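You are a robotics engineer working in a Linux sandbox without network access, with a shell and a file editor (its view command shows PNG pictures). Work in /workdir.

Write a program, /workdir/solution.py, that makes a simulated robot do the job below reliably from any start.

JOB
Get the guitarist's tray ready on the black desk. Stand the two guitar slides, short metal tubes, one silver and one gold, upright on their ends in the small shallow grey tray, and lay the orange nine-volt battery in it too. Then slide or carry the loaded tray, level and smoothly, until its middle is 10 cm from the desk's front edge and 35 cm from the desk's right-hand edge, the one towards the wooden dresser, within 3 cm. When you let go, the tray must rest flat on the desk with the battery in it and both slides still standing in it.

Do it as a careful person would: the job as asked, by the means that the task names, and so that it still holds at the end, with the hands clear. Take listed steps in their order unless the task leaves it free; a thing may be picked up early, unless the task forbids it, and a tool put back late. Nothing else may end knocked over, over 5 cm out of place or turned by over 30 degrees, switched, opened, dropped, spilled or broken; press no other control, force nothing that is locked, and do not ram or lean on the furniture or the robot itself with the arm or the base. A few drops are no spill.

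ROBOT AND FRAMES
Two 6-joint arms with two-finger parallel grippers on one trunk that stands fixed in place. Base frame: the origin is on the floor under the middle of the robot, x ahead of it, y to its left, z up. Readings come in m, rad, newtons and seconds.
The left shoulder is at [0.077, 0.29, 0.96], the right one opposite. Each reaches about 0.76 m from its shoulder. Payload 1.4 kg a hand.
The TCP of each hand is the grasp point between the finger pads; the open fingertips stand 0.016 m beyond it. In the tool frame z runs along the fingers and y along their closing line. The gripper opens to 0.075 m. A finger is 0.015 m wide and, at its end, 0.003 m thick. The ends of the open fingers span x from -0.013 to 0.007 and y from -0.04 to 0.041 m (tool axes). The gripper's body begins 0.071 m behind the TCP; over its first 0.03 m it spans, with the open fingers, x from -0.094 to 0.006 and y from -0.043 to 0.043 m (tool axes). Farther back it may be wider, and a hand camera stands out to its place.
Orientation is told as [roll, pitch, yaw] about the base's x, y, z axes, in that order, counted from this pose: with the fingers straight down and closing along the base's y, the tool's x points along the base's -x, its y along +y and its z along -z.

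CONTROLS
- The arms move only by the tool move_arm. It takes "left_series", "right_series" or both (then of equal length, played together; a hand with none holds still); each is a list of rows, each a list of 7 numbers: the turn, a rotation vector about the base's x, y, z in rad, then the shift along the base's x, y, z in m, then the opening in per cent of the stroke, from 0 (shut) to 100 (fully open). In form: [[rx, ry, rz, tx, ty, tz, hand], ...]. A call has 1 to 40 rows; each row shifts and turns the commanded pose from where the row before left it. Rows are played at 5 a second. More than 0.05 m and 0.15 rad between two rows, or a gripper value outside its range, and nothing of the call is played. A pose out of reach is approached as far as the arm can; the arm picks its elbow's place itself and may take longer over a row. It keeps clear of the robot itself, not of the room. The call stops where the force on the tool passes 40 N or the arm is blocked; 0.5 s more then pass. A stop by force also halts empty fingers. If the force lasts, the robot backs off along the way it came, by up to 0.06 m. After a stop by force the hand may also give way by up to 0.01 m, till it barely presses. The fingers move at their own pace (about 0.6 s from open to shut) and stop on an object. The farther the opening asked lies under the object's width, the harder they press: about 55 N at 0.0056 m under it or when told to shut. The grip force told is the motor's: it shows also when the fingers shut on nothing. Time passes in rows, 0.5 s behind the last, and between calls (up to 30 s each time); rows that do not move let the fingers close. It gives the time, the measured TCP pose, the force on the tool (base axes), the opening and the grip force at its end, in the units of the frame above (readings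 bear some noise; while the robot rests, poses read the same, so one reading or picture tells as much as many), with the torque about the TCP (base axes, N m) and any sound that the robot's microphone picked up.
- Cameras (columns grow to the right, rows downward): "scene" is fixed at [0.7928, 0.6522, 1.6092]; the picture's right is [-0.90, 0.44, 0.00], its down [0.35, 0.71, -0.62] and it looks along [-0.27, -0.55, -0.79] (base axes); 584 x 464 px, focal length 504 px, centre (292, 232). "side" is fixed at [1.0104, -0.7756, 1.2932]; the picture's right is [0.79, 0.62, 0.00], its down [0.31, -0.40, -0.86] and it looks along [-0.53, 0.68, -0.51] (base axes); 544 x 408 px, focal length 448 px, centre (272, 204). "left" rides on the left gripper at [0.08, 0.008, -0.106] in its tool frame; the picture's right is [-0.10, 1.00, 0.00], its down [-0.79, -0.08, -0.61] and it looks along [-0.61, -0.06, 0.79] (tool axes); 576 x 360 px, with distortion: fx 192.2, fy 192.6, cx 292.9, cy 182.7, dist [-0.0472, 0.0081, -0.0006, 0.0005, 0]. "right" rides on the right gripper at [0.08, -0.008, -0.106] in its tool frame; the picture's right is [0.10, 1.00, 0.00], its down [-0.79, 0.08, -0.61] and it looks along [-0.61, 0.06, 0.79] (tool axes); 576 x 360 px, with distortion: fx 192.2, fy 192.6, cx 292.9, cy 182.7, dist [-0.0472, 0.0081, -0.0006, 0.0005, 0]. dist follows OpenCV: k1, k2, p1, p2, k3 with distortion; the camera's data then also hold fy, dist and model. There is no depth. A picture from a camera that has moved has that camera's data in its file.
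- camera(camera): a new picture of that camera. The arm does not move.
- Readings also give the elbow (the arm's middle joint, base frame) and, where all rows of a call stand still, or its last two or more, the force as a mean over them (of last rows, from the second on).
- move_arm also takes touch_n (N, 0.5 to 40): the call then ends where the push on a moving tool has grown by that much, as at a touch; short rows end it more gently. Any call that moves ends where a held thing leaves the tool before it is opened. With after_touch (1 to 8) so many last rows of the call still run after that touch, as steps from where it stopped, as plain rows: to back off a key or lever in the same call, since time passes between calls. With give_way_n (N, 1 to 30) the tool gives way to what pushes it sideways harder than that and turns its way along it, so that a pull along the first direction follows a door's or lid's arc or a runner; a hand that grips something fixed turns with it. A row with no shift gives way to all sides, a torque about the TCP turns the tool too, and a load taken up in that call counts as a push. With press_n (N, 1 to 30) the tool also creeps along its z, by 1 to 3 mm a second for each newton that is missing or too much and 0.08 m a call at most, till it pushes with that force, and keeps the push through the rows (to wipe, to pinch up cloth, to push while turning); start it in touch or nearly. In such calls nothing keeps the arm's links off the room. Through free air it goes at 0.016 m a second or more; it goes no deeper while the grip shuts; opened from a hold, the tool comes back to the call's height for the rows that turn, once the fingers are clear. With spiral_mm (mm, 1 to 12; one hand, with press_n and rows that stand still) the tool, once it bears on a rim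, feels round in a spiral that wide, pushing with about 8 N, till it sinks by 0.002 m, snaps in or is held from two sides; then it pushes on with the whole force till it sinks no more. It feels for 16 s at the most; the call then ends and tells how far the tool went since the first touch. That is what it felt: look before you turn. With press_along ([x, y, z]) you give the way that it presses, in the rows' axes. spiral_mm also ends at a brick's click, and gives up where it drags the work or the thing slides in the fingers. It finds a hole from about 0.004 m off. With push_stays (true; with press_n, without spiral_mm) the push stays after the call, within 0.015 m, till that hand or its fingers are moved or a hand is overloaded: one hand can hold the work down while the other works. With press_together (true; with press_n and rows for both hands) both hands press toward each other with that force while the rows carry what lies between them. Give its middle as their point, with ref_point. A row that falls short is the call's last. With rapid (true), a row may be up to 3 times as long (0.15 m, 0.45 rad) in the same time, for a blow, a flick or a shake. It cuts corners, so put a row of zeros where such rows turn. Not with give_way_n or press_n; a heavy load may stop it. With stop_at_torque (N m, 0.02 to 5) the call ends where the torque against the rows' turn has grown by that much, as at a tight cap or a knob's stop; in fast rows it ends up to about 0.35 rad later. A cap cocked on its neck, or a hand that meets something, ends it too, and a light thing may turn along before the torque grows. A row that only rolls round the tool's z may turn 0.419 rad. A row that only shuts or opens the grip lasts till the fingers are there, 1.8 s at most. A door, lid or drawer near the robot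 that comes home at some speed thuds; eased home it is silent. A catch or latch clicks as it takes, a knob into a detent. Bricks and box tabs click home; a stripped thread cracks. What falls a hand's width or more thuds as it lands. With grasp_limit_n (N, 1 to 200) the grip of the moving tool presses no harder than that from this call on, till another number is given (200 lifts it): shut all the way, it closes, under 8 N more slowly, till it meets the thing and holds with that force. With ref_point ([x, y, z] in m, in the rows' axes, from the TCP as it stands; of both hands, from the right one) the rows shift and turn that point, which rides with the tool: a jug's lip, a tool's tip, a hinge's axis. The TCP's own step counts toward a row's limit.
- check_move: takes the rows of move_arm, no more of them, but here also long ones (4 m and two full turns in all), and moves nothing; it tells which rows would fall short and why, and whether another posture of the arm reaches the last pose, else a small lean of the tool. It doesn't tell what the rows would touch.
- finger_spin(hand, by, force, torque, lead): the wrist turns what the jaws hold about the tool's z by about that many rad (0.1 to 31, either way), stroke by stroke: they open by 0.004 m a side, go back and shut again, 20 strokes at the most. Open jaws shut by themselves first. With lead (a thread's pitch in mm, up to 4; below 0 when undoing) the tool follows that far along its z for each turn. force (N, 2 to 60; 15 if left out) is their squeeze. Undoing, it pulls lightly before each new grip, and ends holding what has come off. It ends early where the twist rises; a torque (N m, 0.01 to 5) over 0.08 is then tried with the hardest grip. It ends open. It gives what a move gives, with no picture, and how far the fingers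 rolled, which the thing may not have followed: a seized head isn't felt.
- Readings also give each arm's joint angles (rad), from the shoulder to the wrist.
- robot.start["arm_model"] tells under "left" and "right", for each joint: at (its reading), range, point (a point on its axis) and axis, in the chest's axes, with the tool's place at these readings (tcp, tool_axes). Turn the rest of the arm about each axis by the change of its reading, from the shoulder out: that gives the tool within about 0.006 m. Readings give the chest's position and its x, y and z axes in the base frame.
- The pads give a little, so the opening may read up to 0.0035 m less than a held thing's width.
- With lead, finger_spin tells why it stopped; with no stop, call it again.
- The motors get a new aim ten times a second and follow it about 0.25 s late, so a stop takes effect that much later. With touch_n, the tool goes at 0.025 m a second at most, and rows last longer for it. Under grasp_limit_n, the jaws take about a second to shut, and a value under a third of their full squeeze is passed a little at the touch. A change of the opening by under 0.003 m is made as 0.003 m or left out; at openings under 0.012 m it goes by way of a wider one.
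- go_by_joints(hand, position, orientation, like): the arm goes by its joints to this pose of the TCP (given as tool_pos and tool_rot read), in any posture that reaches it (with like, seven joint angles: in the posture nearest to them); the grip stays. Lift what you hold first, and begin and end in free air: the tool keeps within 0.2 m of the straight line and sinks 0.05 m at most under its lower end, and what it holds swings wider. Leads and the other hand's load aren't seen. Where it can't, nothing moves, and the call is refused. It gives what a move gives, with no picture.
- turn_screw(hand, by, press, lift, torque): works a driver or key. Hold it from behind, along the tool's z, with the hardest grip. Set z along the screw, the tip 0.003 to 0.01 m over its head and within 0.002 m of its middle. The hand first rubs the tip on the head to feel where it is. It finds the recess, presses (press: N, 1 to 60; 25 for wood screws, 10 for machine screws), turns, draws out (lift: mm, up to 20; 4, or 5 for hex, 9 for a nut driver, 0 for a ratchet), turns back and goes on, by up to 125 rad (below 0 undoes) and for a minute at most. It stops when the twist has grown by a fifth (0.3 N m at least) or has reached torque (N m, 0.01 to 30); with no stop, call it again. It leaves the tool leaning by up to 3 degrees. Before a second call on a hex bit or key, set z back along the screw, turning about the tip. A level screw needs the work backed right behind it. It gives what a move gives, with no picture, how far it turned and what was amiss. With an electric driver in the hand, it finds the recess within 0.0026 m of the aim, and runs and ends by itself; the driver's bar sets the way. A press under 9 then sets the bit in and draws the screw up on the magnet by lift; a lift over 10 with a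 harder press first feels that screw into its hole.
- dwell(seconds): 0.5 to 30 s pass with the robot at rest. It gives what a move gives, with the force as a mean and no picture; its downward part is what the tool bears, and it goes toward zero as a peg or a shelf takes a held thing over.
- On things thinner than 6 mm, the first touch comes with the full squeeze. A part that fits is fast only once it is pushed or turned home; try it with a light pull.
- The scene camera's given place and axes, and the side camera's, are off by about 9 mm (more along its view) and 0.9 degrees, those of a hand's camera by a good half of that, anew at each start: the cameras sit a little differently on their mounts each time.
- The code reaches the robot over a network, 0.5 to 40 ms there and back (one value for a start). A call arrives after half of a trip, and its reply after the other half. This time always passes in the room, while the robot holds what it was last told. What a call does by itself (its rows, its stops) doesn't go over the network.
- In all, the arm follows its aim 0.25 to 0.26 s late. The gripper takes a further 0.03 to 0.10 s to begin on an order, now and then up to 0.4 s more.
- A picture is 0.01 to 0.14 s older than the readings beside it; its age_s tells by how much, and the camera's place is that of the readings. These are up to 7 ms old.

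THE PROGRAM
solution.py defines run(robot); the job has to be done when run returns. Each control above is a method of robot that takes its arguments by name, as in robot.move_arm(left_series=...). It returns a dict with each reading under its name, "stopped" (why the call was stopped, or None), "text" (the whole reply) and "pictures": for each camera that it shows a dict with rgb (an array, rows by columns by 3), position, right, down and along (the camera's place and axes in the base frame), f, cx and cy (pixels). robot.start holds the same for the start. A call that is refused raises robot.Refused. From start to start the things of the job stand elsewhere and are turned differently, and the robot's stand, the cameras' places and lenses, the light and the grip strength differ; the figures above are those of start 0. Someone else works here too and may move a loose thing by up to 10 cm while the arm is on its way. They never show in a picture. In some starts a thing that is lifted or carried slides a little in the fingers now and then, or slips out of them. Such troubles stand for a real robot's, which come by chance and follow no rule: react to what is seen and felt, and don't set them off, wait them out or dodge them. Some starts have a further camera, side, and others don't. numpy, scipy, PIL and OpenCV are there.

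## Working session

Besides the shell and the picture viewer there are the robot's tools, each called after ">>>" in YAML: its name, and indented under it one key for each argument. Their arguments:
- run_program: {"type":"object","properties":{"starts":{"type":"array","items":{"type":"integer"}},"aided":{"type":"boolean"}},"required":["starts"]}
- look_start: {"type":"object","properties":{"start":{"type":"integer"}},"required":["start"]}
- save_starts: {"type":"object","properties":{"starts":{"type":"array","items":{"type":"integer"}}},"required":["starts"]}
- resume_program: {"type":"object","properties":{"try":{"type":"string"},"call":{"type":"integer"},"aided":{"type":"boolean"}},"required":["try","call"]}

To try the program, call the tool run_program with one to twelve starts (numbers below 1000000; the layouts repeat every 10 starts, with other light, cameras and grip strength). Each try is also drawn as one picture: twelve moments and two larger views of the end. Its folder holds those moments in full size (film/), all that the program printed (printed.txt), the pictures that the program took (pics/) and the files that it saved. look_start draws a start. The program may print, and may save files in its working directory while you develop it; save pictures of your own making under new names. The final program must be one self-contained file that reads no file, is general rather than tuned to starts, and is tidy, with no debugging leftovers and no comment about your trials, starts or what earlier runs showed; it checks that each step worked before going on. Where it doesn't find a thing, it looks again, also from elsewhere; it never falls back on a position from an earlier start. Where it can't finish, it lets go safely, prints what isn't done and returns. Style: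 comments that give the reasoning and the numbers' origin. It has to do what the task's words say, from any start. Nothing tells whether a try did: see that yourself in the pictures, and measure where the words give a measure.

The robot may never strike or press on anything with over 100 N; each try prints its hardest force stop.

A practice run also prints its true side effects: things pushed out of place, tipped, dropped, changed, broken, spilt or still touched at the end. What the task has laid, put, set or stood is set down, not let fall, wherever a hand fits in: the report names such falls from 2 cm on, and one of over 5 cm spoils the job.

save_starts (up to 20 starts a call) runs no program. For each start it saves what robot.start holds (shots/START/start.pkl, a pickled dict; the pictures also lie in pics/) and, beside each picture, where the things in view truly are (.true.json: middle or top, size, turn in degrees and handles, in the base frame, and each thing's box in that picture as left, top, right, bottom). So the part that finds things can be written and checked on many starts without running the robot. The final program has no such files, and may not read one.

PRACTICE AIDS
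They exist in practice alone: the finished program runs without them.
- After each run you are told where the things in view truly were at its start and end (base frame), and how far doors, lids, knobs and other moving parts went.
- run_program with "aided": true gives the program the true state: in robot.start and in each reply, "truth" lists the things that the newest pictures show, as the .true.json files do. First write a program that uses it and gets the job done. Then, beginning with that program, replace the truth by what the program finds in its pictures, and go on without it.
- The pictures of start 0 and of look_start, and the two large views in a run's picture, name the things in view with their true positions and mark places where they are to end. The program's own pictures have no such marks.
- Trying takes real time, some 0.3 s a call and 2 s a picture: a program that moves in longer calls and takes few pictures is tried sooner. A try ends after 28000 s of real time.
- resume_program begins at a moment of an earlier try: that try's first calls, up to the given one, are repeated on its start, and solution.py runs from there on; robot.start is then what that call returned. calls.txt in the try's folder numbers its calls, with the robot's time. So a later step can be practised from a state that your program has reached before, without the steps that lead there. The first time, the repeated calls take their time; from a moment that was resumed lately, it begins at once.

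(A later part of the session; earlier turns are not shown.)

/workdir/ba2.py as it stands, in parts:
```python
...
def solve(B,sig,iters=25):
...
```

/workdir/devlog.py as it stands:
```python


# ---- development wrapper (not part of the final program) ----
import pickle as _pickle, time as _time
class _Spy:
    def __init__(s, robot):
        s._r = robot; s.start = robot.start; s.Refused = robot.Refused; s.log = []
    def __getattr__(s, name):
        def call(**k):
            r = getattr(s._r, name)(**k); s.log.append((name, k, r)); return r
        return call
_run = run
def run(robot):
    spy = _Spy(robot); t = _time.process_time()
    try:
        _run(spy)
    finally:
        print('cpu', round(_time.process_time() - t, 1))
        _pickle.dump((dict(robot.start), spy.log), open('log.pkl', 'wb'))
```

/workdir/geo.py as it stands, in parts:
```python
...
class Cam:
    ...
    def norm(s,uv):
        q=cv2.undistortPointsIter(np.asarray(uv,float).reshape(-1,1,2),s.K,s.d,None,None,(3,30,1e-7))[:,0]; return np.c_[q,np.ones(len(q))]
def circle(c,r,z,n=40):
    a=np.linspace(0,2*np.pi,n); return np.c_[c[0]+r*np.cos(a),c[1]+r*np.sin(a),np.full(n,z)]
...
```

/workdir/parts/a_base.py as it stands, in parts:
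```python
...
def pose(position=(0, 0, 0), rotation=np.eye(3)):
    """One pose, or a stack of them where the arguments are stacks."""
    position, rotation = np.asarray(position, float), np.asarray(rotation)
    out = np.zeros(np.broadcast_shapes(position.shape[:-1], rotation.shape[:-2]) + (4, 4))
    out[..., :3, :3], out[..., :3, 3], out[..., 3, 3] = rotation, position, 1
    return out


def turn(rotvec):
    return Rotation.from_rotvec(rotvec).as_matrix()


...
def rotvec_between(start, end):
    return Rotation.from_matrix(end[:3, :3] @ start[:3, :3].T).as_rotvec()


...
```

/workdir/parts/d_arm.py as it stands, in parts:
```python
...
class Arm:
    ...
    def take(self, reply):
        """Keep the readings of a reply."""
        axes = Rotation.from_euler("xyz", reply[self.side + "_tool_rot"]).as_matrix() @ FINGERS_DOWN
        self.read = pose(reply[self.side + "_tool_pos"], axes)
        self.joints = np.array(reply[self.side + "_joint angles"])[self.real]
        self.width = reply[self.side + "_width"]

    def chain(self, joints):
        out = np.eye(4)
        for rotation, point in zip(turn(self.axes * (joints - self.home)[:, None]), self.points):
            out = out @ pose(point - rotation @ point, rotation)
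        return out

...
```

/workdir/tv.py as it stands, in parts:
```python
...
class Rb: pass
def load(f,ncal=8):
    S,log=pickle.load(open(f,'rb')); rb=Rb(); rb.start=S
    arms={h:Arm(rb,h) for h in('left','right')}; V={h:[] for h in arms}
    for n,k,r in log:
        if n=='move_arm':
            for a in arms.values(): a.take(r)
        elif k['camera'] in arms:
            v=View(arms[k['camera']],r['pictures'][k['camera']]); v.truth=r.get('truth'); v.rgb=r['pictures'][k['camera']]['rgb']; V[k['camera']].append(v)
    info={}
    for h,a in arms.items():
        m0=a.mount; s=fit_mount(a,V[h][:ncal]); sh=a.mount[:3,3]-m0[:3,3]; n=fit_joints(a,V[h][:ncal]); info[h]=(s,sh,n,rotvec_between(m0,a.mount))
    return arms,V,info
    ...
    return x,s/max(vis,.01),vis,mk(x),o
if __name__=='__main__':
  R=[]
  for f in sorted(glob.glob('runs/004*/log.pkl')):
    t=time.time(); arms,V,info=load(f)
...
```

View /workdir/tmp/m.png

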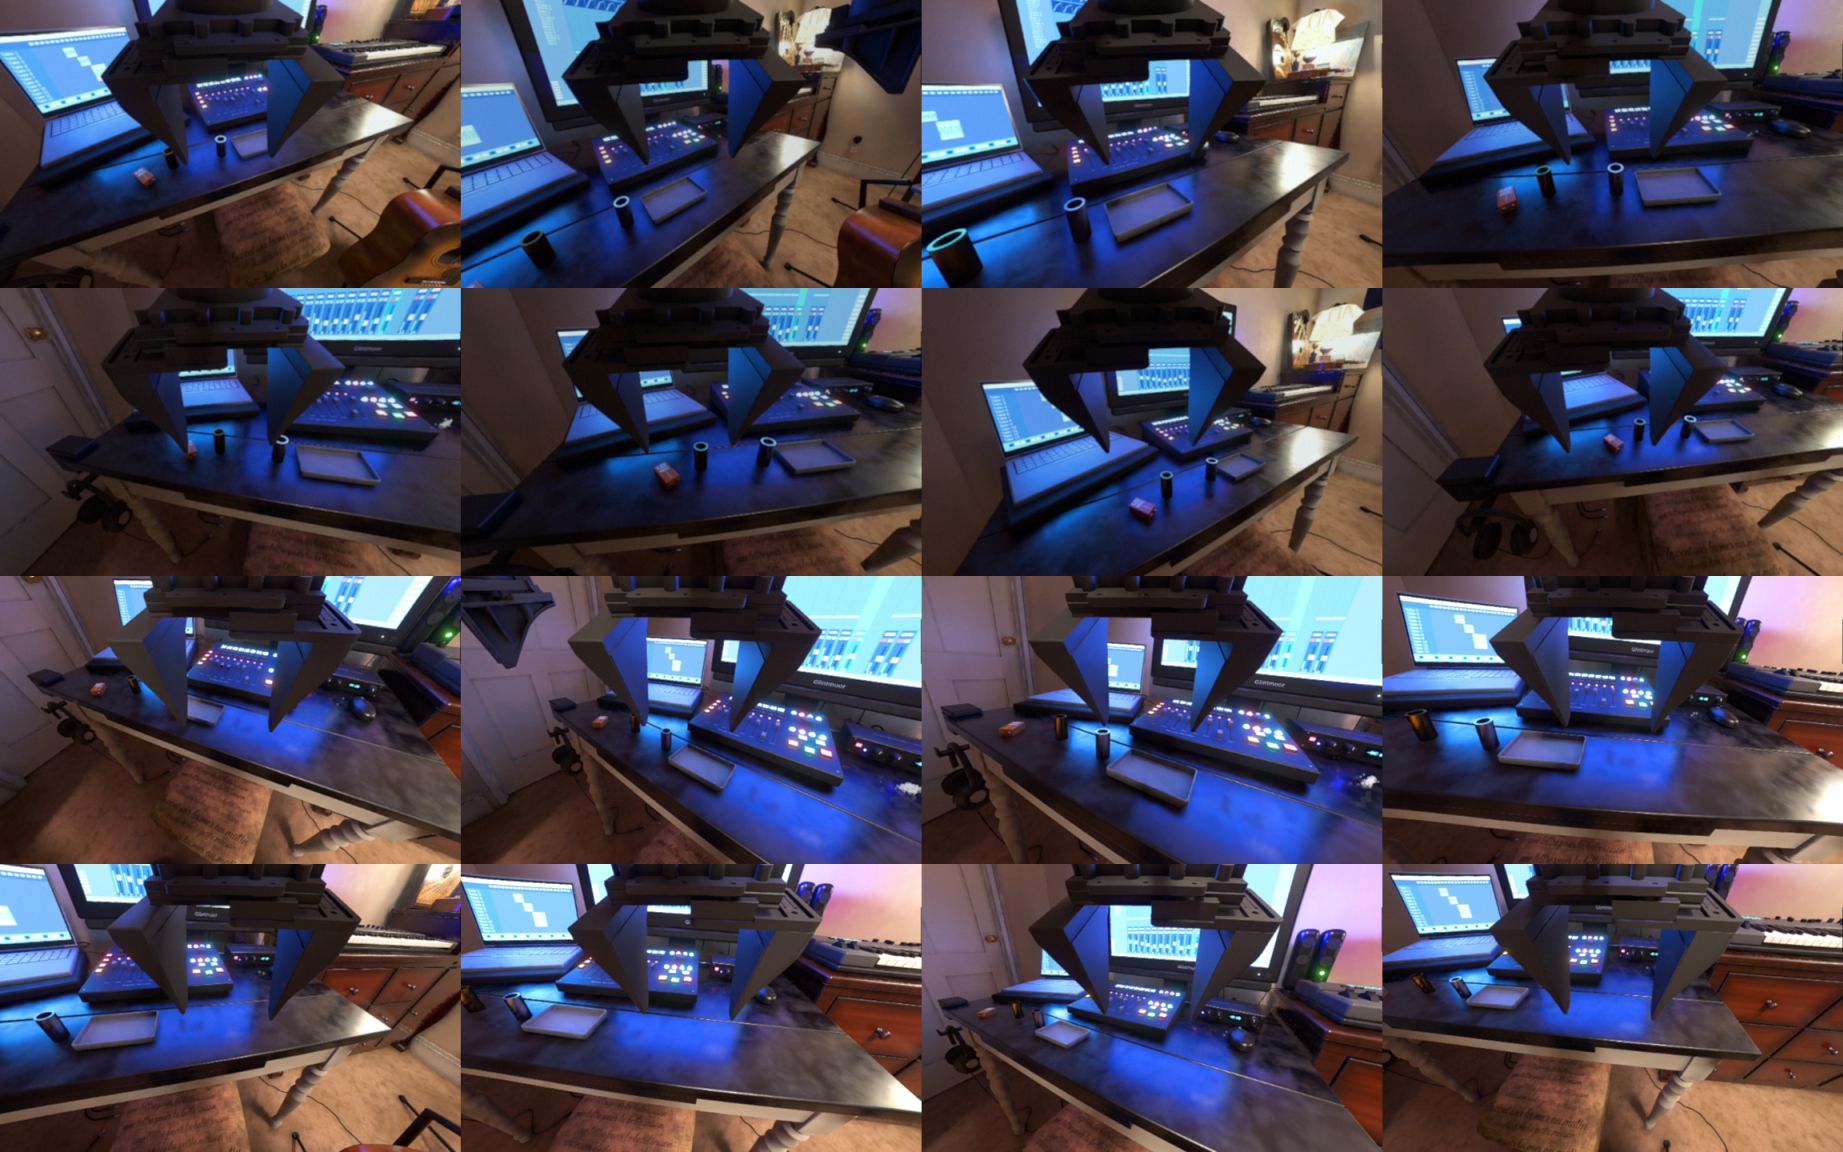

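```bash
cd /workdir; cat > lag.py <<'EOF'
from tv import *
import kin
def lags(f):
    S,log=pickle.load(open(f,'rb')); rb=Rb(); rb.start=S
    arms={h:Arm(rb,h) for h in('left','right')}; aim={h:a.read.copy() for h,a in arms.items()}; out={h:[] for h in arms}
    for n,k,r in log:
        if n!='move_arm': continue
        for h,a in arms.items():
            q0=a.joints; a.take(r)
            if h+'_series' not in k: continue
            for row in k[h+'_series']: prev=aim[h]; aim[h]=pose(aim[h][:3,3]+row[3:6],turn(row[:3])@aim[h][:3,:3])
            J=np.array([np.r_[rotvec_between(a.read,T),T[:3,3]-a.read[:3,3]]/1e-5 for T in [a.chain(a.joints+1e-5*e)@np.linalg.inv(a.chain(a.joints))@a.read for e in np.eye(6)]]).T
            l=np.linalg.solve(J,np.r_[rotvec_between(a.read,aim[h]),aim[h][:3,3]-a.read[:3,3]]); d=np.linalg.solve(J,np.r_[row[:3],row[3:6]])
            out[h].append(np.r_[l,d,a.joints,a.joints-q0,r[h+'_force']])
    return {h:np.array(o) for h,o in out.items()}
if __name__=='__main__':
  import matplotlib; matplotlib.use('Agg'); import matplotlib.pyplot as plt
  fig,ax=plt.subplots(4,6,figsize=(20,11))
  for i,f in enumerate(sorted(glob.glob('runs/004*/log.pkl'))):
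    for s,(h,o) in enumerate(lags(f).items()):
        for j in range(6):
            ax[s,j].plot(np.clip(o[:,6+j],-.1,.1)*1e3,o[:,j]*1e3,'.',color='C%d'%i); ax[s,j].set_ylim(-25,25); ax[s,j].grid(True)
            m=np.abs(o[:,6+j])>.01; ax[2+s,j].plot(o[m,12+j],o[m,j]*1e3,'.',color='C%d'%i); ax[2+s,j].set_ylim(-25,25); ax[2+s,j].grid(True)
  plt.tight_layout(); plt.savefig('tmp/m.png',dpi=75)
EOF
python3 lag.py || echo nompl; python3 - <<'EOF'
import pickle,numpy as np
np.set_printoptions(suppress=True,precision=4)
S,log=pickle.load(open('runs/004_start3/log.pkl','rb'))
for h in('left','right'):
    for k,v in S['arm_model'][h].items(): print(h,k,np.array(v).round(4).tolist())
EOF
```

```text
nompl
left at [0.4281, 0.0819, 0.0, 1.6483, 1.4092, 1.5629, 0.4278]
left range [[-2.5831, 3.0194], [-1.5359, 2.0595], [0.0, 0.0], [0.0349, 3.0543], [-1.5359, 1.5359], [0.0349, 3.1067], [-2.0595, 2.0595]]
left point [[0.06, 0.3, -0.0409], [0.0782, 0.2917, 0.0], [0.0782, 0.2917, 0.0], [0.0978, 0.2827, 0.2631], [0.3265, 0.1784, 0.2835], [0.3626, 0.1619, 0.2096], [0.3267, 0.178, 0.1742]]
left axis [[0.0, 0.0, -1.0], [0.4151, 0.9098, 0.0], [0.0, 0.0, 0.0], [0.4151, 0.9098, 0.0], [0.4151, 0.9098, 0.0], [0.9098, -0.4151, 0.0023], [0.0011, 0.0081, 1.0]]Traceback (most recent call last):
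  File "/workdir/lag.py", line 17, in <module>
    import matplotlib; matplotlib.use('Agg'); import matplotlib.pyplot as plt
    ^^^^^^^^^^^^^^^^^
ModuleNotFoundError: No module named 'matplotlib'
Traceback (most recent call last):
  File "<stdin>", line 5, in <module>
numpy._core._exceptions._UFuncOutputCastingError: Cannot cast ufunc 'multiply' output from dtype('float64') to dtype('bool') with casting rule 'same_kind'
```

```bash
cd /workdir; cat > plot.py <<'EOF'
import numpy as np,cv2
COL=[(200,0,0),(0,140,255),(0,160,0),(0,0,220),(180,0,180),(90,90,140),(200,120,255),(120,120,120),(0,190,190),(200,200,0)]
def panel(series,title='',xl=None,yl=None,w=310,h=230,line=False):
    im=np.full((h,w,3),255,np.uint8); X=np.concatenate([s[0] for s in series]); Y=np.concatenate([s[1] for s in series])
    xl=xl or (X.min()-1e-9,X.max()+1e-9); yl=yl or (Y.min()-1e-9,Y.max()+1e-9)
    px=lambda x,y:(int(30+(x-xl[0])/(xl[1]-xl[0])*(w-40)),int(h-20-(y-yl[0])/(yl[1]-yl[0])*(h-35)))
    for t in np.linspace(0,1,5):
        x=xl[0]+t*(xl[1]-xl[0]); y=yl[0]+t*(yl[1]-yl[0])
        cv2.line(im,px(x,yl[0]),px(x,yl[1]),(215,)*3); cv2.line(im,px(xl[0],y),px(xl[1],y),(215,)*3)
        cv2.putText(im,'%.3g'%x,(px(x,yl[0])[0]-12,h-6),0,.33,(0,0,0)); cv2.putText(im,'%.3g'%y,(0,px(xl[0],y)[1]+3),0,.33,(0,0,0))
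    for i,(x,y) in enumerate(series):
        P=[px(a,b) for a,b in zip(x,y)]
        for p in P: cv2.circle(im,p,2,COL[i%10],-1)
        if line: cv2.polylines(im,[np.array(P)],False,COL[i%10])
    cv2.putText(im,title,(35,11),0,.4,(0,0,0)); return im
def grid(ps,cols,out='tmp/m.png'):
    ps=ps+[np.full_like(ps[0],255)]*(-len(ps)%cols); cv2.imwrite(out,np.vstack([np.hstack(ps[i:i+cols]) for i in range(0,len(ps),cols)]))
EOF
python3 - <<'EOF'
from lag import *
from plot import *
L=[lags(f) for f in sorted(glob.glob('runs/004*/log.pkl'))]; ps=[]
for h in('left','right'):
    ps+=[panel([(np.clip(l[h][:,6+j],-.1,.1)*1e3,l[h][:,j]*1e3) for l in L],f'{h} j{j+1} lag vs last row',yl=(-24,24)) for j in range(6)]
for h in('left',):
    ps+=[panel([(l[h][np.abs(l[h][:,6+j])>.01,12+j],l[h][np.abs(l[h][:,6+j])>.01,j]*1e3) for l in L],f'{h} j{j+1} lag vs q',yl=(-24,24)) for j in range(6)]
grid(ps,6)
S,log=pickle.load(open('runs/004_start3/log.pkl','rb'))
for h in('left','right'):
    for k,v in S['arm_model'][h].items(): print(h,k,np.array(v,float).round(4).tolist())
EOF
```

```text
left at [0.4281, 0.0819, 0.0, 1.6483, 1.4092, 1.5629, 0.4278]
left range [[-2.5831, 3.0194], [-1.5359, 2.0595], [0.0, 0.0], [0.0349, 3.0543], [-1.5359, 1.5359], [0.0349, 3.1067], [-2.0595, 2.0595]]
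left point [[0.06, 0.3, -0.0409], [0.0782, 0.2917, 0.0], [0.0782, 0.2917, 0.0], [0.0978, 0.2827, 0.2631], [0.3265, 0.1784, 0.2835], [0.3626, 0.1619, 0.2096], [0.3267, 0.178, 0.1742]]
left axis [[0.0, 0.0, -1.0], [0.4151, 0.9098, 0.0], [0.0, 0.0, 0.0], [0.4151, 0.9098, 0.0], [0.4151, 0.9098, 0.0], [0.9098, -0.4151, 0.0023], [0.0011, 0.0081, 1.0]]
left slides [0.0, 0.0, 0.0, 0.0, 0.0, 0.0, 0.0]
left tcp [0.2825, 0.177, 0.0433]
left tool_axes [[-1.0, 0.0004, 0.0011], [0.0004, 1.0, -0.0081], [-0.0011, -0.0081, -1.0]]
right at [0.7447, 0.2564, 0.0, 1.3802, 1.4991, 1.5626, 0.7442]
right range [[-2.5831, 3.0194], [-1.5359, 2.0595], [0.0, 0.0], [0.0349, 3.0543], [-1.5359, 1.5359], [0.0349, 3.1067], [-2.0595, 2.0595]]
right point [[0.06, -0.3, -0.0409], [0.0747, -0.2864, 0.0], [0.0747, -0.2864, 0.0], [0.1239, -0.2411, 0.2554], [0.3066, -0.0727, 0.2992], [0.336, -0.0457, 0.2254], [0.3069, -0.0721, 0.1899]]
right axis [[0.0, 0.0, 1.0], [-0.6777, 0.7353, 0.0], [0.0, 0.0, 0.0], [-0.6777, 0.7353, 0.0], [-0.6777, 0.7353, 0.0], [-0.7353, -0.6777, -0.006], [-0.0012, 0.0101, -0.9999]]
right slides [0.0, 0.0, 0.0, 0.0, 0.0, 0.0, 0.0]
right tcp [0.2627, -0.0708, 0.0589]
right tool_axes [[-1.0, -0.0004, 0.0012], [-0.0004, 1.0, 0.0101], [-0.0012, 0.0101, -0.9999]]
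```

View /workdir/tmp/m.png

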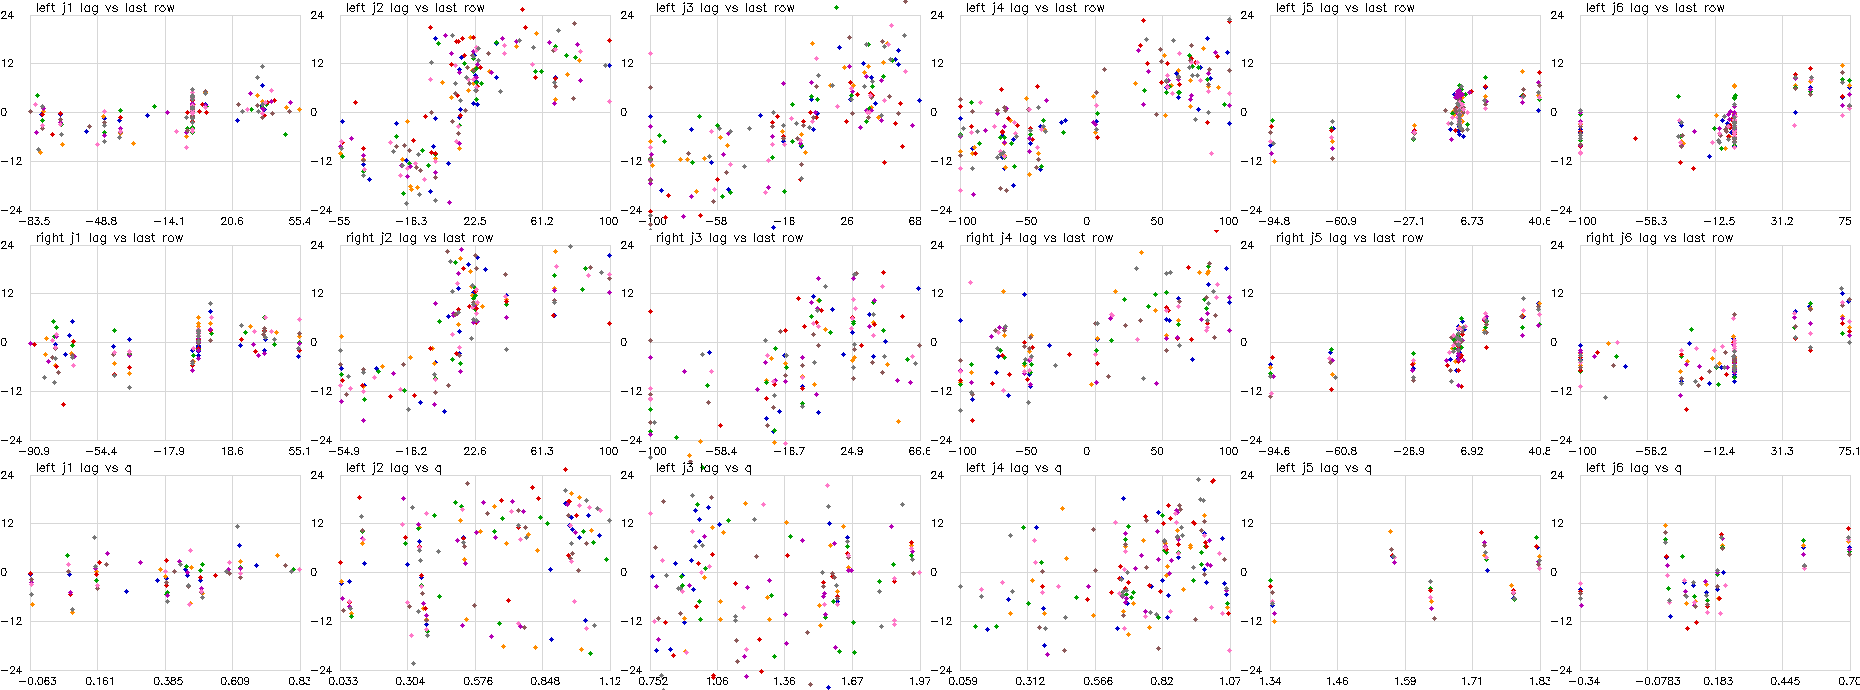

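```bash
cd /workdir; cat > exp4.py <<'EOF'
import numpy as np
from scipy.spatial.transform import Rotation as Rot
R0=np.diag([-1.,1,-1])
def rot(rpy): return Rot.from_euler('xyz',rpy).as_matrix()@R0
def lean(yaw,tilt): return Rot.from_euler('yz',[-tilt,yaw]).as_matrix()@R0
def run(robot):
    cmd={h:[np.array(robot.start[h+'_tool_pos']),rot(robot.start[h+'_tool_rot'])] for h in('left','right')}
    def go(h,p,R,op=100,step=0.03,**k):
        p0,Ra=cmd[h]; p=np.array(p,float)
        d=p-p0; w=Rot.from_matrix(R@Ra.T).as_rotvec()
        n=int(max(1,np.ceil(np.linalg.norm(d)/step),np.ceil(np.linalg.norm(w)/0.12)))
        rows=[list(w/n)+list(d/n)+[op]]*n
        r=robot.move_arm(**{h+'_series':rows},**k); cmd[h]=[p,R]
        return r
    D=np.radians
    go('right',[0.33,-0.26,0.98],R0)
    R=lean(D(-30),D(38)); p=np.array([.52,.0,.875]); go('left',p,R)
    for ax in (2,0,1):
        for s in [1]*8+[-1]*14+[1]*6:
            p=p+np.eye(3)[ax]*s*.002; go('left',p,R)
    for k in range(4):
        p=p+[0,0,.04]; go('left',p,R,step=.004)
        p=p-[0,0,.04]; go('left',p,R,step=.004)
    r=go('left',p,R); print(r['text'])
EOF
cat exp4.py devlog.py > solution.py
```

```text
(no output)
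```

>>> run_program:
  starts: [3]
  aided: true

```text
start 3: the program ran to its end; ended at 87 s after 95 calls; force stops 0; side effects: none; picture: runs/005_start3/film.png
truly, at the start (base frame, m): guitar slide middle [0.555, 0.094, 0.785], turned -159.0 degrees; cell tray middle [0.555, -0.005, 0.767], turned -90.0 degrees; guitar slide middle [0.56, 0.214, 0.785], turned -104.0 degrees; nine volt battery middle [0.541, 0.277, 0.768], turned -146.0 degrees; desk top top [0.545, -0.015, 0.76], turned -90.0 degrees; acoustic guitar low e tuning peg middle [0.31, -0.494, 1.045], turned to 0.0 degrees (shut -720.0, open 720.0); acoustic guitar a string tuning peg middle [0.319, -0.498, 1.084], turned to 0.0 degrees (shut -720.0, open 720.0); acoustic guitar d string tuning peg middle [0.329, -0.503, 1.124], turned to 0.0 degrees (shut -720.0, open 720.0)
truly, at the end (base frame, m): guitar slide middle [0.555, 0.094, 0.785], turned -159.0 degrees; cell tray middle [0.555, -0.005, 0.767], turned -90.0 degrees; guitar slide middle [0.56, 0.214, 0.785], turned -104.0 degrees; nine volt battery middle [0.541, 0.277, 0.768], turned -146.0 degrees; desk top top [0.545, -0.015, 0.76], turned -90.0 degrees; click fader middle [0.705, -0.09, 0.802], slid to -0.0 (shut 0.0, open 0.1); desk pull-out board middle [0.69, 0.0, 0.717], slid to 0.0 (shut 0.0, open 0.26); bass fader middle [0.748, -0.015, 0.807], slid to 0.045 (shut 0.0, open 0.1); acoustic guitar low e tuning peg middle [0.31, -0.494, 1.045], turned to 0.0 degrees (shut -720.0, open 720.0); keys fader middle [0.752, 0.009, 0.807], slid to 0.05 (shut 0.0, open 0.1); fader controller new button middle [0.74, 0.087, 0.802], slid to -0.0 (shut 0.0, open 0.002); guitar fader middle [0.766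, 0.034, 0.809], slid to 0.065 (shut 0.0, open 0.1); acoustic guitar a string tuning peg middle [0.319, -0.498, 1.084], turned to 0.0 degrees (shut -720.0, open 720.0); echo fader middle [0.764, -0.064, 0.808], slid to 0.06 (shut 0.0, open 0.1); fader controller rewind button middle [0.718, -0.156, 0.799], slid to -0.0 (shut 0.0, open 0.002); drums fader middle [0.773, -0.039, 0.809], slid to 0.07 (shut 0.0, open 0.1)
truly, parts that move: acoustic guitar low e tuning peg turns from -720 (shut) to 720 (open) degrees: 0 at the start, 0 to 0 on the way, 0 at the end; acoustic guitar a string tuning peg turns from -720 (shut) to 720 (open) degrees: 0 at the start, 0 to 0 on the way, 0 at the end; acoustic guitar d string tuning peg turns from -720 (shut) to 720 (open) degrees: 0 at the start, 0 to 0 on the way, 0 at the end; fader controller play button slides from 0 (shut) to 2 (open) mm: -0 at the start, -0 to -0 on the way, -0 at the end; fader controller record button slides from 0 (shut) to 2 (open) mm: -0 at the start, -0 to -0 on the way, -0 at the end; fader controller rewind button slides from 0 (shut) to 2 (open) mm: -0 at the start, -0 to -0 on the way, -0 at the end; click fader slides from 0 (shut) to 100 (open) mm: -0 at the start, -0 to -0 on the way, -0 at the end; desk pull-out board slides from 0 (shut) to 260 (open) mm: 0 at the start, 0 to 0 on the way, 0 at the end
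clock: 86.6
left_tool_pos: [0.5209, -0.0008, 0.8825]
left_tool_rot: [0.0, -0.674, -0.518]
left_force: [-0.7, -0.6, 2.3]
left_mean force: [-0.03, -0.59, 2.02]
left_moment: [0.04, 0.04, 0.05]
left_width: 0.075
left_grip_force: 0.0
left_joint angles: [0.586, 0.703, 0.0, 1.361, 0.405, 1.614, 0.054]
left_elbow: [0.2191, 0.194, 1.161]
right_tool_pos: [0.3293, -0.26, 0.9822]
right_tool_rot: [-0.003, -0.004, -0.002]
right_force: [-0.2, -0.4, 0.3]
right_mean force: [-0.53, 0.25, 0.0]
right_moment: [-0.05, 0.03, 0.0]
right_width: 0.075
right_grip_force: 0.0
right_joint angles: [0.129, 0.162, 0.0, 1.641, 1.337, 1.576, 0.131]
right_elbow: [0.1221, -0.2921, 1.2211]
left joints allow a turn about the tool's z of: [2.094, -1.92]
chest position: [0.0001, 0.0001, 0.9601]
chest axes: [[1.0, 0.0, 0.0], [0.0, 1.0, 0.0], [0.0, 0.0, 1.0]]
cpu 0.1
```

```bash
cd /workdir; python3 - <<'EOF'
from lag import *
from plot import *
S,log=pickle.load(open('runs/005_start3/log.pkl','rb'))
a=np.array(S['left_tool_pos']); A=[];P=[];Q=[];F=[]
for n,k,r in log:
    if 'left_series' in k: a=a+np.array(k['left_series'])[:,3:6].sum(0); A.append(a); P.append(r['left_tool_pos']); Q.append(r['left_joint angles']);F.append(r['left_force'])
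A=(np.array(A)-A[0])*1e3; P=(np.array(P)-[.52,0,.875])*1e3; Q=np.array(Q)[:,[0,1,3,4,5,6]]; t=np.arange(len(A)); F=np.array(F)
ps=[panel([(t,A[:,i]),(t,P[:,i])],'xyz'[i],yl=(-20,44) if i==2 else (-20,20),w=620,h=330,line=True) for i in range(3)]
ps+=[panel([(t[:85],1e3*(Q[:85,j]-Q[0,j])) for j in range(6)],'joints',w=620,h=330,line=True),panel([(t,F[:,j]) for j in range(3)],'force',w=620,h=330,line=True)]
grid(ps,3); print(repr(log[3][2]['left_tool_pos']),log[3][2]['left_joint angles'])
print((P-A)[84:])
EOF
```

```text
[0.5211, 0.0014, 0.8805] [0.583, 0.705, 0.0, 1.365, 0.403, 1.614, 0.056]
[[  0.   -1.8  -3. ]
 [ -1.4   0.1 -13.1]
 [  0.2  -1.5   7.9]
 [ -1.    0.6 -11.4]
 [  0.6  -0.6   7.6]
 [ -1.4   0.8 -12.6]
 [  1.3  -1.4   8.5]
 [ -0.4   0.4 -11.5]
 [  0.9  -0.8   7.5]
 [  0.9  -0.8   7.5]]
```

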